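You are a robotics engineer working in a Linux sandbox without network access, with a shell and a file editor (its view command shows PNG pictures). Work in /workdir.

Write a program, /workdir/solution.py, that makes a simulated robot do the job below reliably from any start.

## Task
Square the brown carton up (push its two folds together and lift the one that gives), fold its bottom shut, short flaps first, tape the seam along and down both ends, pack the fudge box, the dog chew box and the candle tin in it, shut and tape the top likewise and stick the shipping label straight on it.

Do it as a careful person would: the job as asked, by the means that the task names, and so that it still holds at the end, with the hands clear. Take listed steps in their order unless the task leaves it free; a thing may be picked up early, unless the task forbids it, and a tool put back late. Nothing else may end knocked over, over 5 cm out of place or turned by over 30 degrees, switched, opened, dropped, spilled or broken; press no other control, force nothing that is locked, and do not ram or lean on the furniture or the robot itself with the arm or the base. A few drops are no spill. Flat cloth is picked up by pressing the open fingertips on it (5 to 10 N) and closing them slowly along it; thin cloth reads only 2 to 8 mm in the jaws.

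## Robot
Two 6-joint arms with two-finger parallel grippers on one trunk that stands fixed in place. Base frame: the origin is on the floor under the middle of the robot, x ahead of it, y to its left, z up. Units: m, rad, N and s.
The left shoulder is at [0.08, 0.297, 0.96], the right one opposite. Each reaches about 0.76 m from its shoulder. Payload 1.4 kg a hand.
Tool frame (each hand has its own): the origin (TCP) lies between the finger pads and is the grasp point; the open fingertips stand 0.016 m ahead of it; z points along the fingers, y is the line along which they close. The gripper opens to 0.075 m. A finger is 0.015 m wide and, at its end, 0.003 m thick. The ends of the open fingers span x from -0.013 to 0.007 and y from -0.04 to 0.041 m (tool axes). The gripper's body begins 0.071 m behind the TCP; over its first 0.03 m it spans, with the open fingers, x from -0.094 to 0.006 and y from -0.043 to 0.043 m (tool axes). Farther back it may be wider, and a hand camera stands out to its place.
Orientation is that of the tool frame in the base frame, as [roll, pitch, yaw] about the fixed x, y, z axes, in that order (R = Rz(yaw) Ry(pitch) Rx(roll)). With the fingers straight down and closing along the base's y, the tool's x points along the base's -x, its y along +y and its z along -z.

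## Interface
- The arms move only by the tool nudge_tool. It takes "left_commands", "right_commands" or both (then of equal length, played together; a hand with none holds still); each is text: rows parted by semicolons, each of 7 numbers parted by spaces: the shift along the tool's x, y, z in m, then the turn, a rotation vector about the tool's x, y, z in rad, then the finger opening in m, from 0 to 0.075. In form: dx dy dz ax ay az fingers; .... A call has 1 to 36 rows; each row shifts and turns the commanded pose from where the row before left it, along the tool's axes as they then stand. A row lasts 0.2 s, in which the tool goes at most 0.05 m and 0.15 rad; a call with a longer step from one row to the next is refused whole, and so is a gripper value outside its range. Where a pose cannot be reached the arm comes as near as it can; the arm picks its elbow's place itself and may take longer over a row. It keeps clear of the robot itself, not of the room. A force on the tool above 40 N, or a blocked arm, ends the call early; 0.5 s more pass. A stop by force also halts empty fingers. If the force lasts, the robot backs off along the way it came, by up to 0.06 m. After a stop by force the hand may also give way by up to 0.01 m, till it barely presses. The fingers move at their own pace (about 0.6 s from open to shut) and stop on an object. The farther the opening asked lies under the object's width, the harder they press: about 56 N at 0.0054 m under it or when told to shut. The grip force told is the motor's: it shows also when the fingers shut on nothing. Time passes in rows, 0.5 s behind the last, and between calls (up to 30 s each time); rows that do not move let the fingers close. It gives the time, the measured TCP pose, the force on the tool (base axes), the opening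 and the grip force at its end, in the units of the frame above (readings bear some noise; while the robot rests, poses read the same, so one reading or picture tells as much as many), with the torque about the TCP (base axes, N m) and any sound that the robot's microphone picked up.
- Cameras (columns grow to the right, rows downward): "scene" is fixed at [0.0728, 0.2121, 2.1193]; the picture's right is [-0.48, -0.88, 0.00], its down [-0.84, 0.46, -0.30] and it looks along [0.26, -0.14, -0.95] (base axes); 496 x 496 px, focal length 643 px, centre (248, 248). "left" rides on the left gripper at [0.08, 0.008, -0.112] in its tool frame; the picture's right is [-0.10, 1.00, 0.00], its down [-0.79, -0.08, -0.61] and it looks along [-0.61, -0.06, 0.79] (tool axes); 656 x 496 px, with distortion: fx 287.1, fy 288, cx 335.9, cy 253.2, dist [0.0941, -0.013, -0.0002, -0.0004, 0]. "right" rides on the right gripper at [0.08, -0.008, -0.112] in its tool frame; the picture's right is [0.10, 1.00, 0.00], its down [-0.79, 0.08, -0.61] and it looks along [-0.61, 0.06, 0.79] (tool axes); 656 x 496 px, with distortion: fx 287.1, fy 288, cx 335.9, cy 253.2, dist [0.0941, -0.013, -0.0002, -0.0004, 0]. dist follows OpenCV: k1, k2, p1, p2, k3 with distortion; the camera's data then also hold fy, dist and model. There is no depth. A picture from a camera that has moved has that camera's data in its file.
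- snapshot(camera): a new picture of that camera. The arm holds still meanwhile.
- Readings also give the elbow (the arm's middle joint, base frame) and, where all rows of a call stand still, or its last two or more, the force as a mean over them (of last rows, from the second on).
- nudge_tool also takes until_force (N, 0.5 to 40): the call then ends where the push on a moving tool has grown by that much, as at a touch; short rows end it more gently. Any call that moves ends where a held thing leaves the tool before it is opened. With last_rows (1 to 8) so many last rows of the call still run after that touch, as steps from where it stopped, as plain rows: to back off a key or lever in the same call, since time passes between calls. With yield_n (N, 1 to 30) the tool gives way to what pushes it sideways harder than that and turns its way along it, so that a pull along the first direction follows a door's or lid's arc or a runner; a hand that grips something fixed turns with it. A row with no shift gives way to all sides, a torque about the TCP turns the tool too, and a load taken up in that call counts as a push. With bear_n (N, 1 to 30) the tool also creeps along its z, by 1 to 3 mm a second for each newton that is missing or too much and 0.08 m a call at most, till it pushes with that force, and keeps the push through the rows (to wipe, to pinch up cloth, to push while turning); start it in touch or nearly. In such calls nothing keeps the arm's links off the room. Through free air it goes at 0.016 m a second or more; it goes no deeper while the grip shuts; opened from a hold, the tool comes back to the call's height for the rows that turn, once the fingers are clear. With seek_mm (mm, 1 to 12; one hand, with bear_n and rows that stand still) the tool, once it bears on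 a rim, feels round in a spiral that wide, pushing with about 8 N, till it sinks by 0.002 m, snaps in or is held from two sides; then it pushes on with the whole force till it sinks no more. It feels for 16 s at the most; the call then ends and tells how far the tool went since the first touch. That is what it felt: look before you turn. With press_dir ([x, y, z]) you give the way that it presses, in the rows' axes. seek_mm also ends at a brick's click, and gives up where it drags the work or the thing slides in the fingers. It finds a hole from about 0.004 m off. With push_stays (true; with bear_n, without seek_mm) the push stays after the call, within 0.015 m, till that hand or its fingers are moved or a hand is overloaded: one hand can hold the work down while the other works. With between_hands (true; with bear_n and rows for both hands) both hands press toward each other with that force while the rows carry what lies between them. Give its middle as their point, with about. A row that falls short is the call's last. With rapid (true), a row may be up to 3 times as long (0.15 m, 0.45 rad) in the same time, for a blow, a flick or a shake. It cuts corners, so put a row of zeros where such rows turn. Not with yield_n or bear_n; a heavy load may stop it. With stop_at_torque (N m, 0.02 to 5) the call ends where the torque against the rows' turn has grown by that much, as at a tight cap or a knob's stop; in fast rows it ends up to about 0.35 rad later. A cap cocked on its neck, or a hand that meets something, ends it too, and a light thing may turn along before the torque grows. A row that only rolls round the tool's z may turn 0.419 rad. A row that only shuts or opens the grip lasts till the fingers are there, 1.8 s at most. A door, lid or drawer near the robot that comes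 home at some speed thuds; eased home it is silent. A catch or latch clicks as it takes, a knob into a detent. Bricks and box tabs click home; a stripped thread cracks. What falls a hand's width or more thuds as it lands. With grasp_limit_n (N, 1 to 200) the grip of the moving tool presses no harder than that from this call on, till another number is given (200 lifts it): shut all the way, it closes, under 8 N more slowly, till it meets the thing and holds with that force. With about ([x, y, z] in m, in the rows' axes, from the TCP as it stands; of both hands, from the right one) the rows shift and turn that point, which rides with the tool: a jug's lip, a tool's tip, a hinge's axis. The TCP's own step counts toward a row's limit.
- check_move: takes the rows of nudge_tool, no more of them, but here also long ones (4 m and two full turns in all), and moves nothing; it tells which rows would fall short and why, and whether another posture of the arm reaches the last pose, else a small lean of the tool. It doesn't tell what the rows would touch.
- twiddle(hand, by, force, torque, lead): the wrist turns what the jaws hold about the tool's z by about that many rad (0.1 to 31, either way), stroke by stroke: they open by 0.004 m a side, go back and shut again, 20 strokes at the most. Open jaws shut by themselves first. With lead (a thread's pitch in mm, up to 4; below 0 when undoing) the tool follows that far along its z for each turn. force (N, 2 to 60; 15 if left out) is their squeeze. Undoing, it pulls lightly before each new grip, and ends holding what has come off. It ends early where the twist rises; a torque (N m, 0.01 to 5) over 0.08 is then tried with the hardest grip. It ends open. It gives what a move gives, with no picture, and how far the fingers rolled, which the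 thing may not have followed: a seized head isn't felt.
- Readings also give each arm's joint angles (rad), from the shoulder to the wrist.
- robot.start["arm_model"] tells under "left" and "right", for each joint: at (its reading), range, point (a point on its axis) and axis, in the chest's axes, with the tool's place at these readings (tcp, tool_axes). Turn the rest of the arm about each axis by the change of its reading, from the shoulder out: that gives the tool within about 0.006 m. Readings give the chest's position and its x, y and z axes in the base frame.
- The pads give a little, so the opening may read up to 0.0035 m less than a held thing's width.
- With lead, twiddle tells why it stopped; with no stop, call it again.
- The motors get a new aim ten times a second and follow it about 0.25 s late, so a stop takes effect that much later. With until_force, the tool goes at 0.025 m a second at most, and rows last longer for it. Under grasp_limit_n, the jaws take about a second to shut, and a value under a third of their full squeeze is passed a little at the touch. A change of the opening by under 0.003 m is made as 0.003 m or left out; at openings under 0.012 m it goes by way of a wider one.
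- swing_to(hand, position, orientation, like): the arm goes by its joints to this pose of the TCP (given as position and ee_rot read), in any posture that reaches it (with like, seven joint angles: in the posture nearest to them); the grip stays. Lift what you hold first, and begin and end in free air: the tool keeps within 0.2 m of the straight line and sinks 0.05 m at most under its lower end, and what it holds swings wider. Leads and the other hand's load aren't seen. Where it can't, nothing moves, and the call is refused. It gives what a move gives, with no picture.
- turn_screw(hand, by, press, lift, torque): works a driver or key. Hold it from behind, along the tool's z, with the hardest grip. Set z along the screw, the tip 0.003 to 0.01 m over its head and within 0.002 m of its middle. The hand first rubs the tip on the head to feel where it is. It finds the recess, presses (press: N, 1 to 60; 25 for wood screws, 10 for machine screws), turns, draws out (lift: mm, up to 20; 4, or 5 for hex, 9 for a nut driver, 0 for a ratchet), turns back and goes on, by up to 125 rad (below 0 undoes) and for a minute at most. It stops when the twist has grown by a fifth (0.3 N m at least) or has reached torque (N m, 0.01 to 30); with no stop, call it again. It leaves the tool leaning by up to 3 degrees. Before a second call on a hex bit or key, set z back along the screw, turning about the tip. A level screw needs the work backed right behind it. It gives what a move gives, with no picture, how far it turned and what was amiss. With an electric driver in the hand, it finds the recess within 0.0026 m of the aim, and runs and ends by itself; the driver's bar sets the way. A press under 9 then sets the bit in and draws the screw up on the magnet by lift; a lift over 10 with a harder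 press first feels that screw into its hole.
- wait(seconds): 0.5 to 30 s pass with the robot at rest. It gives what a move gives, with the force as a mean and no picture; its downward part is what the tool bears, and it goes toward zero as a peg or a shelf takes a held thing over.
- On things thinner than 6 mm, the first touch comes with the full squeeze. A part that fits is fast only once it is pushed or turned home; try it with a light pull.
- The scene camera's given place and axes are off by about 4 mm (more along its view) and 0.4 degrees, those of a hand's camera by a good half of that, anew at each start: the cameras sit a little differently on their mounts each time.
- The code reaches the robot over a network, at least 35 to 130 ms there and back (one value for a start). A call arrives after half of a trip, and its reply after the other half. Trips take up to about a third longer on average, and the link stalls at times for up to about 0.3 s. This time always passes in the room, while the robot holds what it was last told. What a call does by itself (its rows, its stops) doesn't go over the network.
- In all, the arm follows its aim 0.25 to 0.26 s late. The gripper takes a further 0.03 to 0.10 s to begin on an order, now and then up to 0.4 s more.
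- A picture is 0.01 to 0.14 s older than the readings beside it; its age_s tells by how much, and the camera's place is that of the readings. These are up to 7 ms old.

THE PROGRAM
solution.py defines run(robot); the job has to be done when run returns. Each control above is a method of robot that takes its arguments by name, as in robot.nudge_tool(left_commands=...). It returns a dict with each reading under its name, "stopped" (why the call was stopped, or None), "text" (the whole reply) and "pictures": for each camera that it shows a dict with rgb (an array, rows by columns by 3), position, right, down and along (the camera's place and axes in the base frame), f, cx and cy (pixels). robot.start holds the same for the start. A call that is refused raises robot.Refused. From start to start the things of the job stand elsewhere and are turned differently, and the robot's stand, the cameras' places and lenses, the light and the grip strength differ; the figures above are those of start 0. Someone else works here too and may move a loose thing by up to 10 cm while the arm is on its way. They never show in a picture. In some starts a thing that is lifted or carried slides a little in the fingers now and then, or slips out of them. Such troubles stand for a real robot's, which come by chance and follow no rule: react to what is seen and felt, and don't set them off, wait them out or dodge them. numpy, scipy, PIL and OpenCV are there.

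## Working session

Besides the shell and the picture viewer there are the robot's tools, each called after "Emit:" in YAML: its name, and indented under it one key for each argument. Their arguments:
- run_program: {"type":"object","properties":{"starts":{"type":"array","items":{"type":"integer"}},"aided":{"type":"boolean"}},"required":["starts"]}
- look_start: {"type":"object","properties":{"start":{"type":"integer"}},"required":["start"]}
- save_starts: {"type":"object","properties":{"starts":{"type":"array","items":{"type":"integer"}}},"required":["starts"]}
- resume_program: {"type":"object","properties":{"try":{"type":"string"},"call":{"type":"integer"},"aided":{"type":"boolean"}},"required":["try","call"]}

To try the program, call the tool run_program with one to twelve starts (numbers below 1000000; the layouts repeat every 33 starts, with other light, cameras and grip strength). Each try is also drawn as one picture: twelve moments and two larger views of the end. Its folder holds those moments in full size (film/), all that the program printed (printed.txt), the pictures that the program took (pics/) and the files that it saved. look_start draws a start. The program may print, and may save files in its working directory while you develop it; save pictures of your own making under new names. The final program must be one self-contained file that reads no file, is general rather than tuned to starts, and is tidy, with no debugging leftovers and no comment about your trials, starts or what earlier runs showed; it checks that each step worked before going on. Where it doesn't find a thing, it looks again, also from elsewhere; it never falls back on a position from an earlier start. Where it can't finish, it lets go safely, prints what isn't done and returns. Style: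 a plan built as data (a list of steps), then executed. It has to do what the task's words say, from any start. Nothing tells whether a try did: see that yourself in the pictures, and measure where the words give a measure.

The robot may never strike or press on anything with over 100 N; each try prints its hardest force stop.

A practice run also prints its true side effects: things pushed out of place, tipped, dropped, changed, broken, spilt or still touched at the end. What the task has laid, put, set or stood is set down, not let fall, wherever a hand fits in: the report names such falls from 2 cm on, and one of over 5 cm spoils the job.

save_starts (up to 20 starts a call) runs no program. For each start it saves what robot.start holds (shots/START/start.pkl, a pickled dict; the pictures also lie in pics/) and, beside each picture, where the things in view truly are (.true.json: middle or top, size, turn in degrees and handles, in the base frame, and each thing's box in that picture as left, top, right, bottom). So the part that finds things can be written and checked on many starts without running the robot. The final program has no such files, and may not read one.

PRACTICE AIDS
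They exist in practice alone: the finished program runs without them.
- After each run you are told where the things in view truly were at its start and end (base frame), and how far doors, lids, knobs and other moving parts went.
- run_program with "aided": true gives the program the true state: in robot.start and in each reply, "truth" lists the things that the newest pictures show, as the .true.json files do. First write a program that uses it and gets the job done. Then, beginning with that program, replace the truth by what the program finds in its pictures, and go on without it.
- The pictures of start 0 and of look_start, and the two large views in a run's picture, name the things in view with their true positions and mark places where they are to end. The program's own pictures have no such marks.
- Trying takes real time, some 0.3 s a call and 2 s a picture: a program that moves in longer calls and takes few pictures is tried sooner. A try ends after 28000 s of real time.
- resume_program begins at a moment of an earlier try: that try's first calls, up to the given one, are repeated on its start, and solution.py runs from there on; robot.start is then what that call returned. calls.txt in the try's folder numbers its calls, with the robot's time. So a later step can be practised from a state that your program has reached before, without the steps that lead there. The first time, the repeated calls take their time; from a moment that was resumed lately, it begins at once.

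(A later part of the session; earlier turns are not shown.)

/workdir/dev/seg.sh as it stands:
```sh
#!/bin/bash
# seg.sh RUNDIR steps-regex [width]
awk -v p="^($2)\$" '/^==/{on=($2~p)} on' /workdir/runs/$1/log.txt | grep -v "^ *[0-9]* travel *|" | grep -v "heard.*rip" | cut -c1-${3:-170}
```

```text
truly, parts that move: brown carton left bottom flap turns from 90 (shut) to 0 (open) degrees: 0 at the start, 0 to 114 on the way, 89.7 at the end; brown carton front bottom flap turns from 90 (shut) to 0 (open) degrees: 0 at the start, -0.6 to 90.3 on the way, 90 at the end; brown carton left wall turns from 90 (shut) to 0 (open) degrees: 2 at the start, 2 to 132.4 on the way, 88.4 at the end; brown carton back bottom flap turns from 90 (shut) to 0 (open) degrees: 0 at the start, -7.7 to 90.3 on the way, 90 at the end; brown carton back wall turns from 90 (shut) to 0 (open) degrees: 178 at the start, 47.6 to 178 on the way, 91.6 at the end; brown carton left top flap turns from 90 (shut) to 0 (open) degrees: 0 at the start, 0 to 107.9 on the way, 89.9 at the end; brown carton front top flap turns from 90 (shut) to 0 (open) degrees: 0 at the start, -12.7 to 90.3 on the way, 90.2 at the end; brown carton back top flap turns from 90 (shut) to 0 (open) degrees: 0 at the start, -0.9 to 90.3 on the way, 90.1 at the end
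The carton is packed, taped and labelled.

start 200: the program ran to its end; ended at 822 s after 422 calls; force stops 0; side effects: none; picture: runs/112_start200/film.png
truly, at the start (base frame, m): brown carton middle [0.529, 0.056, 0.75], turned -87.0 degrees; fudge box middle [0.315, 0.282, 0.766], turned 65.0 degrees; brown carton inside top [0.484, 0.054, 0.836], turned -87.0 degrees; dog chew box middle [0.447, 0.334, 0.768], turned -2.0 degrees; candle tin middle [0.39, -0.287, 0.768], turned 3.0 degrees; shipping label middle [0.545, 0.31, 0.823], turned -90.0 degrees; brown carton back bottom flap middle [0.443, -0.118, 0.76], turned to 0.0 degrees (shut 90.0, open 0.0); grey packing board middle [0.45, -0.04, 0.744], turned -90.0 degrees; brown carton right bottom flap middle [0.448, -0.153, 0.753], turned to -0.0 degrees (shut 90.0, open 0.0); brown carton front bottom flap middle [0.435, 0.052, 0.75], turned to -0.0 degrees (shut 90.0, open 0.0); brown carton left bottom flap middle [0.437, 0.087, 0.757], turned to 0.0 degrees (shut 90.0, open 0.0); brown carton back wall middle [0.537, -0.114, 0.76], turned to 178.0 degrees (shut 90.0, open 0.0); brown carton left wall middle [0.527, 0.091, 0.757], turned to 2.0 degrees (shut 90.0, open 0.0); brown carton back top flap middle [0.63, -0.109, 0.76], turned to 0.0 degrees (shut 90.0, open 0.0)
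truly, at the end (base frame, m): brown carton middle [0.483, -0.041, 0.8], turned -37.0 degrees; shipping label middle [0.458, -0.086, 0.853], turned -127.0 degrees; red tape gun middle [0.441, -0.417, 0.777], turned 11.0 degrees; brown carton back top flap middle [0.406, -0.147, 0.851], turned to 90.2 degrees (shut 90.0, open 0.0); brown carton back wall middle [0.38, -0.181, 0.8], turned to 91.1 degrees (shut 90.0, open 0.0); brown carton right top flap middle [0.494, -0.159, 0.847], turned to 89.9 degrees (shut 90.0, open 0.0); label feeder middle [0.571, 0.31, 0.785], turned -90.0 degrees; brown carton left top flap middle [0.37, -0.063, 0.847], turned to 89.9 degrees (shut 90.0, open 0.0); brown carton right wall middle [0.528, -0.185, 0.8], turned to 88.9 degrees (shut 90.0, open 0.0)
truly, parts that move: brown carton back bottom flap turns from 90 (shut) to 0 (open) degrees: 0 at the start, -7.1 to 90.3 on the way, 90 at the end; brown carton right bottom flap turns from 90 (shut) to 0 (open) degrees: -0 at the start, -0 to 115 on the way, 89.7 at the end; brown carton front bottom flap turns from 90 (shut) to 0 (open) degrees: -0 at the start, -0 to 90.3 on the way, 90 at the end; brown carton left bottom flap turns from 90 (shut) to 0 (open) degrees: 0 at the start, 0 to 111.2 on the way, 89.7 at the end; brown carton back wall turns from 90 (shut) to 0 (open) degrees: 178 at the start, 47.4 to 178 on the way, 91.1 at the end; brown carton left wall turns from 90 (shut) to 0 (open) degrees: 2 at the start, 2 to 132.6 on the way, 88.9 at the end; brown carton back top flap turns from 90 (shut) to 0 (open) degrees: 0 at the start, -1.5 to 90.3 on the way, 90.2 at the end; brown carton left top flap turns from 90 (shut) to 0 (open) degrees: 0 at the start, -3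 to 110.2 on the way, 89.9 at the end
The carton is packed, taped and labelled.

start 181: the program ran to its end; ended at 815 s after 404 calls; force stops 0; side effects: none; picture: runs/112_start181/film.png
truly, at the start (base frame, m): brown carton middle [0.371, 0.033, 0.75], turned -89.0 degrees; fudge box middle [0.303, 0.32, 0.766], turned 98.0 degrees; brown carton inside top [0.326, 0.032, 0.836], turned -89.0 degrees; dog chew box middle [0.398, 0.189, 0.768], turned 0.0 degrees; candle tin middle [0.265, -0.319, 0.768], turned -89.0 degrees; shipping label middle [0.488, 0.299, 0.823], turned -89.0 degrees; brown carton back bottom flap middle [0.279, -0.138, 0.76], turned to 0.0 degrees (shut 90.0, open 0.0); brown carton front bottom flap middle [0.277, 0.032, 0.75], turned to 0.0 degrees (shut 90.0, open 0.0); brown carton back wall middle [0.373, -0.137, 0.76], turned to 178.0 degrees (shut 90.0, open 0.0); brown carton left bottom flap middle [0.281, 0.067, 0.757], turned to 0.0 degrees (shut 90.0, open 0.0); grey packing board middle [0.397, -0.052, 0.744], turned -89.0 degrees; brown carton left wall middle [0.37, 0.068, 0.757], turned to 2.0 degrees (shut 90.0, open 0.0); label feeder middle [0.514, 0.299, 0.785], turned -89.0 degrees; brown carton back top flap middle [0.467, -0.136, 0.76], turned to 0.0 degrees (shut 90.0, open 0.0); brown carton front top flap middle [0.465, 0.034, 0.75], turned to 0.0 degrees (shut 90.0, open 0.0); brown carton left top flap middle [0.46, 0.069, 0.757], turned to 0.0 degrees (shut 90.0, open 0.0)
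truly, at the end (base frame, m): brown carton middle [0.462, -0.037, 0.8], turned -38.0 degrees; shipping label middle [0.437, -0.075, 0.853], turned -127.0 degrees; red tape gun middle [0.396, -0.433, 0.777], turned 11.0 degrees; brown carton back top flap middle [0.384, -0.142, 0.851], turned to 90.2 degrees (shut 90.0, open 0.0); brown carton back wall middle [0.358, -0.176, 0.8], turned to 91.0 degrees (shut 90.0, open 0.0); label feeder middle [0.516, 0.299, 0.785], turned -90.0 degrees; brown carton right top flap middle [0.472, -0.155, 0.847], turned to 89.9 degrees (shut 90.0, open 0.0); brown carton right wall middle [0.506, -0.181, 0.8], turned to 89.0 degrees (shut 90.0, open 0.0)
truly, parts that move: brown carton back bottom flap turns from 90 (shut) to 0 (open) degrees: 0 at the start, -7 to 90.3 on the way, 90 at the end; brown carton front bottom flap turns from 90 (shut) to 0 (open) degrees: 0 at the start, -0.6 to 90.3 on the way, 90 at the end; brown carton back wall turns from 90 (shut) to 0 (open) degrees: 178 at the start, 48.2 to 178 on the way, 91 at the end; brown carton left bottom flap turns from 90 (shut) to 0 (open) degrees: 0 at the start, 0 to 111.6 on the way, 89.7 at the end; brown carton left wall turns from 90 (shut) to 0 (open) degrees: 2 at the start, 2 to 131.8 on the way, 89 at the end; brown carton back top flap turns from 90 (shut) to 0 (open) degrees: 0 at the start, -1 to 90.3 on the way, 90.2 at the end; brown carton front top flap turns from 90 (shut) to 0 (open) degrees: 0 at the start, -1.5 to 90.3 on the way, 90.2 at the end; brown carton left top flap turns from 90 (shut) to 0 (open) degrees: 0 at the start, 0 to 108.5 on the way, 89.9 at the end
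The carton is packed, taped and labelled.

start 186: the program ran to its end; ended at 762 s after 396 calls; force stops 0; side effects: none; picture: runs/112_start186/film.png
truly, at the start (base frame, m): brown carton middle [0.475, -0.105, 0.75], turned -90.0 degrees; fudge box middle [0.351, 0.077, 0.766], turned 150.0 degrees; brown carton inside top [0.43, -0.105, 0.836], turned -90.0 degrees; dog chew box middle [0.49, 0.164, 0.768], turned 31.0 degrees; candle tin middle [0.333, -0.428, 0.768], turned 86.0 degrees; shipping label middle [0.595, 0.16, 0.823], turned -90.0 degrees; brown carton front bottom flap middle [0.381, -0.105, 0.75], turned to 0.0 degrees (shut 90.0, open 0.0); brown carton left bottom flap middle [0.385, -0.07, 0.757], turned to 0.0 degrees (shut 90.0, open 0.0); brown carton back bottom flap middle [0.381, -0.275, 0.76], turned to 0.0 degrees (shut 90.0, open 0.0); brown carton left wall middle [0.475, -0.07, 0.757], turned to 2.0 degrees (shut 90.0, open 0.0); brown carton back wall middle [0.475, -0.275, 0.76], turned to 178.0 degrees (shut 90.0, open 0.0); grey packing board middle [0.5, -0.19, 0.744], turned -90.0 degrees; brown carton left top flap middle [0.565, -0.07, 0.757], turned to 0.0 degrees (shut 90.0, open 0.0); brown carton front top flap middle [0.569, -0.105, 0.75], turned to 0.0 degrees (shut 90.0, open 0.0); brown carton back top flap middle [0.569, -0.275, 0.76], turned to 0.0 degrees (shut 90.0, open 0.0)
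truly, at the end (base frame, m): brown carton middle [0.485, -0.04, 0.8], turned -39.0 degrees; fudge box middle [0.497, -0.107, 0.773], turned 143.0 degrees; dog chew box middle [0.451, -0.165, 0.775], turned -37.0 degrees; shipping label middle [0.595, 0.16, 0.823], turned -90.0 degrees; brown carton left top flap middle [0.37, -0.059, 0.849], turned to 87.7 degrees (shut 90.0, open 0.0); brown carton front top flap middle [0.464, -0.067, 0.877], turned to 52.4 degrees (shut 90.0, open 0.0); brown carton left wall middle [0.336, -0.033, 0.8], turned to 89.6 degrees (shut 90.0, open 0.0); brown carton back top flap middle [0.399, -0.15, 0.877], turned to 52.5 degrees (shut 90.0, open 0.0); brown carton right top flap middle [0.493, -0.158, 0.849], turned to 87.7 degrees (shut 90.0, open 0.0); brown carton right wall middle [0.526, -0.185, 0.8], turned to 89.6 degrees (shut 90.0, open 0.0); brown carton back wall middle [0.377, -0.177, 0.8], turned to 90.4 degrees (shut 90.0, open 0.0); brown carton left bottom flap middle [0.37, -0.06, 0.753], turned to 89.7 degrees (shut 90.0, open 0.0); grey packing board middle [0.5, -0.191, 0.744], turned -90.0 degrees; brown carton front bottom flap middle [0.458, -0.074, 0.75], turned to 90.0 degrees (shut 90.0, open 0.0); red tape gun middle [0.47, -0.619, 0.777], turned 53.0 degrees; label feeder middle [0.621, 0.16, 0.785], turned -90.0 degrees
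truly, parts that move: brown carton front bottom flap turns from 90 (shut) to 0 (open) degrees: 0 at the start, -1.5 to 90.3 on the way, 90 at the end; brown carton left bottom flap turns from 90 (shut) to 0 (open) degrees: 0 at the start, 0 to 112.7 on the way, 89.7 at the end; brown carton back bottom flap turns from 90 (shut) to 0 (open) degrees: 0 at the start, -7.6 to 90.3 on the way, 90 at the end; brown carton left wall turns from 90 (shut) to 0 (open) degrees: 2 at the start, 2 to 131.6 on the way, 89.6 at the end; brown carton back wall turns from 90 (shut) to 0 (open) degrees: 178 at the start, 48.4 to 178 on the way, 90.4 at the end; brown carton left top flap turns from 90 (shut) to 0 (open) degrees: 0 at the start, 0 to 110.5 on the way, 87.7 at the end; brown carton front top flap turns from 90 (shut) to 0 (open) degrees: 0 at the start, -12.5 to 90.3 on the way, 52.4 at the end; brown carton back top flap turns from 90 (shut) to 0 (open) degrees: 0 at the start, -1.1 to 90.3 on the way, 52.5 at the end
Stopped, since the hand has no room at the tape gun. Not done: tape the top; put the tape gun back; peel the label off; lay it on the carton; press it on; clear the hands.

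start 188: the program ran to its end; ended at 825 s after 412 calls; force stops 0; side effects: none; picture: runs/112_start188/film.png
truly, at the start (base frame, m): brown carton middle [0.475, 0.095, 0.75], turned -90.0 degrees; fudge box middle [0.36, 0.34, 0.766], turned -86.0 degrees; dog chew box middle [0.488, 0.359, 0.768], turned -172.0 degrees; candle tin middle [0.364, -0.226, 0.768], turned -4.0 degrees; shipping label middle [0.595, 0.36, 0.823], turned -90.0 degrees; brown carton back bottom flap middle [0.381, -0.075, 0.76], turned to 0.0 degrees (shut 90.0, open 0.0); brown carton front bottom flap middle [0.381, 0.095, 0.75], turned to 0.0 degrees (shut 90.0, open 0.0); brown carton left bottom flap middle [0.385, 0.13, 0.757], turned to 0.0 degrees (shut 90.0, open 0.0); brown carton back wall middle [0.475, -0.075, 0.76], turned to 178.0 degrees (shut 90.0, open 0.0); grey packing board middle [0.5, 0.01, 0.744], turned -90.0 degrees; brown carton left wall middle [0.475, 0.13, 0.757], turned to 2.0 degrees (shut 90.0, open 0.0); brown carton back top flap middle [0.569, -0.075, 0.76], turned to 0.0 degrees (shut 90.0, open 0.0); brown carton front top flap middle [0.569, 0.095, 0.75], turned to 0.0 degrees (shut 90.0, open 0.0); brown carton left top flap middle [0.565, 0.13, 0.757], turned to 0.0 degrees (shut 90.0, open 0.0)
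truly, at the end (base frame, m): brown carton middle [0.476, -0.042, 0.8], turned -37.0 degrees; shipping label middle [0.445, -0.084, 0.853], turned -126.0 degrees; red tape gun middle [0.493, -0.372, 0.777], turned 10.0 degrees; brown carton back top flap middle [0.4, -0.148, 0.851], turned to 90.2 degrees (shut 90.0, open 0.0); brown carton back wall middle [0.374, -0.183, 0.8], turned to 90.7 degrees (shut 90.0, open 0.0); brown carton right top flap middle [0.488, -0.16, 0.847], turned to 89.9 degrees (shut 90.0, open 0.0)
truly, parts that move: brown carton back bottom flap turns from 90 (shut) to 0 (open) degrees: 0 at the start, -7.6 to 90.3 on the way, 90 at the end; brown carton front bottom flap turns from 90 (shut) to 0 (open) degrees: 0 at the start, 0 to 90.3 on the way, 90 at the end; brown carton left bottom flap turns from 90 (shut) to 0 (open) degrees: 0 at the start, 0 to 111.5 on the way, 89.7 at the end; brown carton back wall turns from 90 (shut) to 0 (open) degrees: 178 at the start, 46.9 to 178 on the way, 90.7 at the end; brown carton left wall turns from 90 (shut) to 0 (open) degrees: 2 at the start, 2 to 133.1 on the way, 89.3 at the end; brown carton back top flap turns from 90 (shut) to 0 (open) degrees: 0 at the start, -1.5 to 90.3 on the way, 90.2 at the end; brown carton front top flap turns from 90 (shut) to 0 (open) degrees: 0 at the start, -2.3 to 90.3 on the way, 90.2 at the end; brown carton left top flap turns from 90 (shut) to 0 (open) degrees: 0 at the start, 0 to 112.8 on the way, 89.9 at the end
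The carton is packed, taped and labelled.

start 194: the program ran to its end; ended at 806 s after 413 calls; force stops 0; side effects: none; picture: runs/112_start194/film.png
truly, at the start (base frame, m): brown carton middle [0.428, 0.06, 0.75], turned -89.0 degrees; fudge box middle [0.295, 0.209, 0.766], turned 3.0 degrees; brown carton inside top [0.384, 0.059, 0.836], turned -89.0 degrees; dog chew box middle [0.402, 0.304, 0.768], turned -91.0 degrees; candle tin middle [0.327, -0.293, 0.768], turned -89.0 degrees; shipping label middle [0.541, 0.328, 0.823], turned -89.0 degrees; red tape gun middle [0.454, -0.401, 0.777], turned 11.0 degrees; brown carton left bottom flap middle [0.338, 0.093, 0.757], turned to 0.0 degrees (shut 90.0, open 0.0); brown carton left wall middle [0.427, 0.095, 0.757], turned to 2.0 degrees (shut 90.0, open 0.0); brown carton front bottom flap middle [0.335, 0.057, 0.75], turned to 0.0 degrees (shut 90.0, open 0.0); label feeder middle [0.567, 0.329, 0.785], turned -89.0 degrees; brown carton left top flap middle [0.517, 0.097, 0.757], turned to 0.0 degrees (shut 90.0, open 0.0); brown carton right bottom flap middle [0.344, -0.147, 0.753], turned to -0.0 degrees (shut 90.0, open 0.0); brown carton front top flap middle [0.522, 0.062, 0.75], turned to 0.0 degrees (shut 90.0, open 0.0); brown carton back bottom flap middle [0.339, -0.112, 0.76], turned to 0.0 degrees (shut 90.0, open 0.0); brown carton right wall middle [0.434, -0.145, 0.753], turned to 2.0 degrees (shut 90.0, open 0.0)
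truly, at the end (base frame, m): brown carton middle [0.479, -0.038, 0.8], turned -37.0 degrees; shipping label middle [0.453, -0.08, 0.853], turned -127.0 degrees; red tape gun middle [0.459, -0.407, 0.777], turned 12.0 degrees; brown carton back top flap middle [0.402, -0.143, 0.851], turned to 90.2 degrees (shut 90.0, open 0.0); brown carton back wall middle [0.376, -0.178, 0.8], turned to 90.6 degrees (shut 90.0, open 0.0); brown carton right top flap middle [0.49, -0.155, 0.847], turned to 89.9 degrees (shut 90.0, open 0.0); label feeder middle [0.569, 0.328, 0.785], turned -89.0 degrees
truly, parts that move: brown carton left bottom flap turns from 90 (shut) to 0 (open) degrees: 0 at the start, 0 to 112.4 on the way, 89.7 at the end; brown carton left wall turns from 90 (shut) to 0 (open) degrees: 2 at the start, 2 to 131 on the way, 89.4 at the end; brown carton front bottom flap turns from 90 (shut) to 0 (open) degrees: 0 at the start, -2.5 to 90.3 on the way, 90 at the end; brown carton left top flap turns from 90 (shut) to 0 (open) degrees: 0 at the start, 0 to 110.5 on the way, 89.9 at the end; brown carton right bottom flap turns from 90 (shut) to 0 (open) degrees: -0 at the start, -0 to 114.6 on the way, 89.7 at the end; brown carton front top flap turns from 90 (shut) to 0 (open) degrees: 0 at the start, -4.2 to 90.3 on the way, 90.2 at the end; brown carton back bottom flap turns from 90 (shut) to 0 (open) degrees: 0 at the start, -7.4 to 90.3 on the way, 90 at the end; brown carton right wall turns from 90 (shut) to 0 (open) degrees: 2 at the start, 2 to 131 on the way, 89.4 at the end
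The carton is packed, taped and labelled.
```

```bash
cd /workdir; grep -H "TROUBLE" runs/112_*/log.txt | cut -c6-170; python3 dev/t73.py 112
```

```text
112_start168/log.txt:  TROUBLE a move was cut short: stopped in row 7 (right hand): the held thing left the tool; the commanded pose is now the measured one
112_start168/log.txt:  TROUBLE the hand has no room at the tape gun
112_start168/log.txt:  TROUBLE the hand has no room at the tape gun
112_start168/log.txt:  TROUBLE the hand has no room at the tape gun
112_start177/log.txt:  TROUBLE a move was cut short: stopped in row 6 (left hand): the held thing left the tool; the commanded pose is now the measured one
112_start186/log.txt:  TROUBLE a move was cut short: stopped in row 5 (left hand): the held thing left the tool; the commanded pose is now the measured one
112_start186/log.txt:  TROUBLE a move was cut short: stopped in row 8 (right hand): the held thing left the tool; the commanded pose is now the measured one
112_start186/log.txt:  TROUBLE the hand has no room at the tape gun
112_start186/log.txt:  TROUBLE the hand has no room at the tape gun
112_start186/log.txt:  TROUBLE the hand has no room at the tape gun
112_start196/log.txt:  TROUBLE a move was cut short: stopped in row 6 (left hand): the held thing left the tool; the commanded pose is now the measured one
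112:114 Fu(40,-56,z773,a-1,t0) Do(-32,-54,z775,a0,t0) Ti(3,57,z775,a0,t0) -2,2,7 z776|3,0,7 z776|1,-1,7 z777
112:156 Fu(37,-55,z773,a-1,t0) Do(-33,-53,z775,a0,t0) Ti(7,57,z775,a0,t0) -4,2,7 z775|2,1,8 z777|1,-2,5 z776
112:163 Fu(36,-53,z773,a-1,t0) Do(-31,-55,z775,a0,t0) Ti(2,61,z775,a0,t0) -1,2,4 z773|5,0,8 z777|-1,-2,8 z778
112:168 Fu(40,-56,z773,a0,t0) Do(-32,-50,z775,a0,t0) Ti(3,56,z775,a0,t0) -2,1,10 z778|2,3,6 z775|1,-2,1 z772
112:177 Fu(41,-55,z773,a0,t0) Do(-31,-56,z775,a1,t0) Ti(1,58,z775,a0,t0) -2,1,6 z775|2,-2,8 z777|0,-1,5 z775
112:181 Fu(41,-56,z773,a0,t0) Do(-32,-56,z775,a0,t0) Ti(4,57,z775,a0,t0) -2,1,7 z776|1,1,6 z775|0,-1,4 z775
112:186 Fu(42,-51,z773,a1,t0) Do(-31,-52,z775,a1,t0) Ti(3,61,z775,a0,t0) -1,0,5 z774|2,1,7 z776|-1,-1,5 z775
112:188 Fu(34,-50,z773,a-2,t0) Do(-32,-48,z775,a0,t0) Ti(5,59,z775,a0,t0) -3,-2,8 z776|4,-1,8 z777|1,-2,4 z774
112:194 Fu(40,-57,z773,a0,t0) Do(-33,-53,z775,a0,t0) Ti(5,55,z775,a0,t0) -2,2,5 z774|1,2,5 z774|1,-2,6 z776
112:196 Fu(35,-55,z773,a-4,t0) Do(-32,-55,z775,a0,t0) Ti(6,59,z775,a0,t0) -4,3,6 z775|3,2,7 z776|1,-1,8 z778
112:200 Fu(37,-54,z773,a0,t0) Do(-31,-51,z775,a0,t0) Ti(7,60,z775,a0,t0) -1,-1,11 z780|4,-1,13 z782|1,0,7 z777
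112:206 Fu(39,-54,z773,a0,t0) Do(-34,-51,z775,a0,t0) Ti(5,60,z775,a0,t0) -2,1,9 z778|3,2,7 z776|1,-1,3 z773
```

```bash
cd /workdir; for s in 168 186; do echo "## $s"; dev/seg.sh 112_start$s "9" 170 | grep -E "tap |carry" | cut -c1-120; dev/seg.sh 112_start$s "19" 170 | grep -v "let_go\|travel" | head -36 | cut -c1-150; done
```

```text
## 168
  #15 tap 406,-458,11 s0.98 d0.4 err -2,-4,0
  #16 tap 406,-460,11 s0.96 d0.8 err -2,-6,0
   134 carry G[386,-451,787 y42 t2] |r e-7,0,-8 w22 z774
  #17 tap 396,-459,42 s0.96 d0.5 err -3,-5,-1
  carry tape gun 396,-459,42
  #19 tap 398,-458,43 s0.84 d0.3 err -1,-4,-1
  #20 tap 398,-458,43 s0.89 d0.1 err -1,-4,0
  #21 tap 400,-462,43 s0.81 d0.3 err -1,-5,0
== 19 tape the top
   303 hold_s |l e-1,0,1 w75 z931
   304 hold_s bt=63 ft=64 lt=88 rt=88 |l e10,-11,25 w75 z880
   305 hold_s bt=90 ft=90 lt=90 rt=90 |l e31,-34,59 w54 z854
  #38 carton 420,-108,52,92,96,94,91,83 s0.60 d0.2 err -3,-4,-1,1,6,3,1,-7
  #39 tap 401,-462,43 s0.78 d0.3 err -1,-5,0
   313 pick |r e1,-2,1 w55 z754
  #40 tap 400,-462,43 s0.86 d0.2 err -1,-5,0
   315 pick G[398,-457,777 y44 t0] Do[437,-161,775 y-36 t0] |r e2,-2,0 w22 z753
   316 take_g G[391,-462,904 y44 t4] |r e-6,-5,-19 w22 z884
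  TROUBLE a move was cut short: stopped in row 7 (right hand): the held thing left the tool; the commanded pose is now the measured one
   317 take_g G[422,-562,774 y93 t7] bt=85 ft=86 |r e0,0,0 w0 z952
  #41 carton 423,-109,53,90,90,98,92,56 s0.71 d0.4 err 0,-5,0,0,3,45,4,4
  #42 tap 423,-575,90 s0.70 d0.5 err -6,-11,-3
  TROUBLE the hand has no room at the tape gun
  #43 carton 423,-109,53,90,90,97,92,60 s0.72 d0.4 err 0,-4,0,0,3,44,5,7
  TROUBLE the hand has no room at the tape gun
  #44 carton 423,-109,53,90,90,97,93,61 s0.72 d0.4 err 0,-5,0,0,3,44,5,9
  TROUBLE the hand has no room at the tape gun
  #45 carton 423,-109,53,90,90,97,92,60 s0.73 d0.4 err 0,-4,0,0,3,44,5,8
   361 END t678 cpu4
## 186
  #18 tap 495,-568,10 s0.97 d0.5 err 3,-3,0
  #19 tap 497,-567,10 s0.97 d0.9 err 5,-3,0
   144 carry G[474,-570,781 y35 t1] |r e-3,-1,-8 w22 z774
  #20 tap 483,-571,36 s0.97 d0.5 err 3,-3,-1
  carry tape gun 482,-569,36
  #22 tap 481,-572,36 s0.78 d0.3 err 1,-4,0
  #23 tap 481,-572,36 s0.82 d0.2 err 1,-4,0
  #24 tap 489,-571,36 s0.83 d0.3 err 2,-4,0
== 19 tape the top
   340 hold_s |l e0,1,2 w75 z932
   341 hold_s bt=63 ft=64 lt=88 rt=88 |l e12,-11,26 w75 z882
   342 hold_s Do[451,-164,775 y-37 t0] bt=90 ft=90 lt=90 rt=90 |l e30,-36,59 w54 z854
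  #47 carton 428,-109,53,91,92,92,90,85 s0.54 d0.3 err -2,-5,2,1,2,2,0,-5
  #48 tap 488,-572,36 s0.79 d0.3 err 1,-4,0
   349 pick |r e2,0,4 w55 z757
  #49 tap 488,-571,36 s0.83 d0.1 err 1,-4,0
   351 pick G[486,-570,777 y36 t0] |r e2,0,2 w22 z755
  TROUBLE a move was cut short: stopped in row 8 (right hand): the held thing left the tool; the commanded pose is now the measured one
   352 take_g G[470,-619,777 y53 t0] bt=86 ft=86 |r e0,0,0 w0 z893
  #50 carton 431,-109,52,90,90,107,94,60 s0.69 d0.4 err 1,-5,1,0,3,55,6,7
  #51 tap 473,-622,53 s0.96 d0.5 err 0,-5,0
  TROUBLE the hand has no room at the tape gun
  #52 carton 431,-109,52,90,90,106,92,59 s0.73 d0.4 err 1,-5,0,0,3,53,4,6
  TROUBLE the hand has no room at the tape gun
  #53 carton 431,-108,52,90,90,104,93,61 s0.68 d0.4 err 0,-4,1,0,2,51,5,8
  TROUBLE the hand has no room at the tape gun
  #54 carton 431,-109,52,90,90,102,92,59 s0.68 d0.4 err 1,-5,1,0,2,50,4,6
   396 END t761 cpu4
```

```bash
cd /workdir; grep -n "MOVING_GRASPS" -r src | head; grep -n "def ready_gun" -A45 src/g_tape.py
```

```text
src/f_goods.py:13:MOVING_GRASPS = [tip([x, -0.018, 0.014], dipped(X, pitch), x=-X) for x in (-0.06, -0.08) for pitch in (90, 78, 66)]
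src/f_goods.py:203:                and best_grasp(bench, GUN, MOVING_GRASPS, x, home, others=[]) is not None:
src/f_goods.py:222:                and best_grasp(bench, GUN, MOVING_GRASPS, x, bench.homes[GUN]) is not None:
src/f_goods.py:234:    carry(bench, GUN, MOVING_GRASPS, gun_berth(bench))
src/g_tape.py:28:        carry(bench, GUN, MOVING_GRASPS, gun_berth(bench))
src/g_tape.py:51:    carry(bench, GUN, MOVING_GRASPS, bench.homes[GUN])
24:def ready_gun(bench):
25-    """Lays the tape gun on the board so that it can be taken for taping."""
26-    lay_gun_flat(bench)
27-    if best_grasp(bench, GUN, [TAPING_GRASP], bench.place(GUN)) is None:
28-        carry(bench, GUN, MOVING_GRASPS, gun_berth(bench))
29-
30-
31-def take_gun(bench):
32-    """Lifts the tape gun, turns it nose down and looks how it sits in the fingers."""
33-    rig = bench.rig
34-    H = pick(bench, GUN, [TAPING_GRASP])
35-    rig.move(step=0.02, right=shifted(rig.aimed("right"), UP * 0.15))
36-    rig.move(turn=5.7, rest=3, right=loaded(bench, GUN_READY))
37-    check_held(bench)
38-    views, T = bench.look("right", "scene"), rig.at("right")
39-
40-    def shape(x):
41-        return {"red": [carried(T @ twist(x) @ inverse(H), piece) for piece in THINGS[GUN].pieces]}
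42-    x = climb(views, shape, np.zeros(6), [0.004, 0, 0.004, 0, 0.05, 0])
43-    fit = refine(views, shape, x, [0.006, 0.001, 0.004, 0.01, 0.1, 0.01], mean=np.zeros(6))
44-    bench.held = bench.held._replace(grasp=H @ inverse(twist(fit.x)))
45-    if fit.support < WELL_SEEN or abs(fit.x[4]) > 0.35:
46-        raise Trouble("the tape gun sits askew in the fingers")
47-
48-
49-def return_gun(bench):
50-    lay_gun_flat(bench)
51-    carry(bench, GUN, MOVING_GRASPS, bench.homes[GUN])
52-
53-
54-def hold_shut(bench):
55-    """Presses both long flaps down with the open left fingers, one on each."""
56-    rig, C = bench.rig, frame(bench.carton, bench.shape.hinge + 0.002)
57-
58-    def hand(height, force):
59-        return rig.pushing("left", C @ tip([0, 0.07, height], dipped(-Y, 62), x=Y), -UP * force)
60-    bench.travel({"left": OPEN}, left=hand(0.11, 0))
61-    rig.move(rest=1, left=hand(0.075, 0))
62-    rig.move(step=0.015, left=[hand(0.04, 2), hand(0.025, 6)])
63-    rig.move(step=0.008, rest=2, jaws={"left": 0.055}, left=hand(0, 16))
64-    if rig.fingertips("left")[2] > C[2, 3] + 0.012:
65-        raise Trouble("the long flaps do not go flat")
66-    bench.carton[4:] = 90, 86, 90, 86
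67-    bench.find_carton(["right"], steps=(0.008, 0.008, 4, 0, 0, 0, 0, 0))
68-
69-
```

```bash
cd /workdir; sed -n 1,75p src/g_tape.py; cat dev/mk.sh
```

```text
from f_goods import *

# ---------------------------------------------------------------- taping and labelling
# A stage of the tape gun's way: its speed (m a row), and points with the roller's place along the seam and
# above the top, the gun's tilt, and the force of the carton on the roller along the seam and upward.

TAPE_ON = [(0.02, [(-0.17, -0.042, -20, 0, 0)]),
           (0.008, [(-0.135, -0.042, -20, 0, 0), (-0.135, -0.042, -20, -5, 0)])]
TAPE_UP = [(-0.135, z, -20 + 120 * (z + 0.03), -5, 0) for z in (-0.028, -0.015, -0.005, 0.003, 0.01, 0.017, 0.024)]
TAPE_OVER = [(0.006, [(-0.113, 0.0125, -7, -1, 3), (-0.104, 0.0125, 0, 0, 5)]),
             (0.008, [(-0.05, 0.0125, 5, 0, 5)])]
TAPE_OFF = [(0.008, [(0.03, 0.0125, 15, -0.5, 5), (0.08, 0.0125, 38, -0.5, 5)]),
            (0.007, [(0.11, 0.0125, 44, 0, 5)]),
            (0.005, [(0.122, 0.0125, 48, 0, 4), (0.14, 0.01, 52, 0, 2.5)]),
            (0.008, [(0.141, -0.015, 52, 0, 0)]),
            (0.008, [(0.135, -0.017, 52, 5, 0)]),
            (0.008, [(0.135, -0.028, 52, 5, 0)]),
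            (0.008, [(0.135, -0.045, 52, 5, 0)]),
            (0.008, [(0.135, -0.045, 36, 4, 0)]),
            (0.015, [(0.145, -0.045, 34, 0, 0), (0.17, -0.04, 30, 0, 0), (0.19, 0, 20, 0, 0), (0.17, 0.06, 10, 0, 0)]),
            (0.025, [(0, 0.06, 0, 0, 0), (-0.2, 0.05, -5, 0, 0)])]


def ready_gun(bench):
    """Lays the tape gun on the board so that it can be taken for taping."""
    lay_gun_flat(bench)
    if best_grasp(bench, GUN, [TAPING_GRASP], bench.place(GUN)) is None:
        carry(bench, GUN, MOVING_GRASPS, gun_berth(bench))


def take_gun(bench):
    """Lifts the tape gun, turns it nose down and looks how it sits in the fingers."""
    rig = bench.rig
    H = pick(bench, GUN, [TAPING_GRASP])
    rig.move(step=0.02, right=shifted(rig.aimed("right"), UP * 0.15))
    rig.move(turn=5.7, rest=3, right=loaded(bench, GUN_READY))
    check_held(bench)
    views, T = bench.look("right", "scene"), rig.at("right")

    def shape(x):
        return {"red": [carried(T @ twist(x) @ inverse(H), piece) for piece in THINGS[GUN].pieces]}
    x = climb(views, shape, np.zeros(6), [0.004, 0, 0.004, 0, 0.05, 0])
    fit = refine(views, shape, x, [0.006, 0.001, 0.004, 0.01, 0.1, 0.01], mean=np.zeros(6))
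    bench.held = bench.held._replace(grasp=H @ inverse(twist(fit.x)))
    if fit.support < WELL_SEEN or abs(fit.x[4]) > 0.35:
        raise Trouble("the tape gun sits askew in the fingers")


def return_gun(bench):
    lay_gun_flat(bench)
    carry(bench, GUN, MOVING_GRASPS, bench.homes[GUN])


def hold_shut(bench):
    """Presses both long flaps down with the open left fingers, one on each."""
    rig, C = bench.rig, frame(bench.carton, bench.shape.hinge + 0.002)

    def hand(height, force):
        return rig.pushing("left", C @ tip([0, 0.07, height], dipped(-Y, 62), x=Y), -UP * force)
    bench.travel({"left": OPEN}, left=hand(0.11, 0))
    rig.move(rest=1, left=hand(0.075, 0))
    rig.move(step=0.015, left=[hand(0.04, 2), hand(0.025, 6)])
    rig.move(step=0.008, rest=2, jaws={"left": 0.055}, left=hand(0, 16))
    if rig.fingertips("left")[2] > C[2, 3] + 0.012:
        raise Trouble("the long flaps do not go flat")
    bench.carton[4:] = 90, 86, 90, 86
    bench.find_carton(["right"], steps=(0.008, 0.008, 4, 0, 0, 0, 0, 0))


def tape_seam(bench):
    """Tapes the seam, unless the tape is on already."""
    ready_gun(bench)
    if min(bench.carton[[5, 7]]) > 70 and is_taped(bench):
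        return
    bench.carton[[5, 7]] = 50
#!/bin/bash
# mk.sh final | mk.sh RUN|- FIRST LAST "[verbose steps]" [extra.py]
cd /workdir
python3 - "$@" <<'P'
import sys,glob,re,pickle
src=''
for f in sorted(glob.glob('src/*.py')):
    t=re.sub(r'^from \w+ import \*\n\s*','',open(f).read()); src+=('\n\n' if src else '')+t
a=sys.argv[1:]
if a[0]!='final':
    src+='\nRESUME,FIRST,LAST,VERBOSE=%r,%s,%s,%s\n'%(None if a[0]=='-' else a[0],a[1],a[2],a[3] if len(a)>3 else '[]')+open('dev/wrap.py').read()
    if len(a)>4: src+=open(a[4]).read()
    if a[0]!='-':
        d=sorted(glob.glob('runs/%s*'%a[0]))[0]; print(d[5:],'call',pickle.load(open(d+'/ck.pkl','rb'))[int(a[1])-1]['n'])
open('solution.py','w').write(src); compile(src,'s','exec'); print(src.count('\n'),'lines')
P
```

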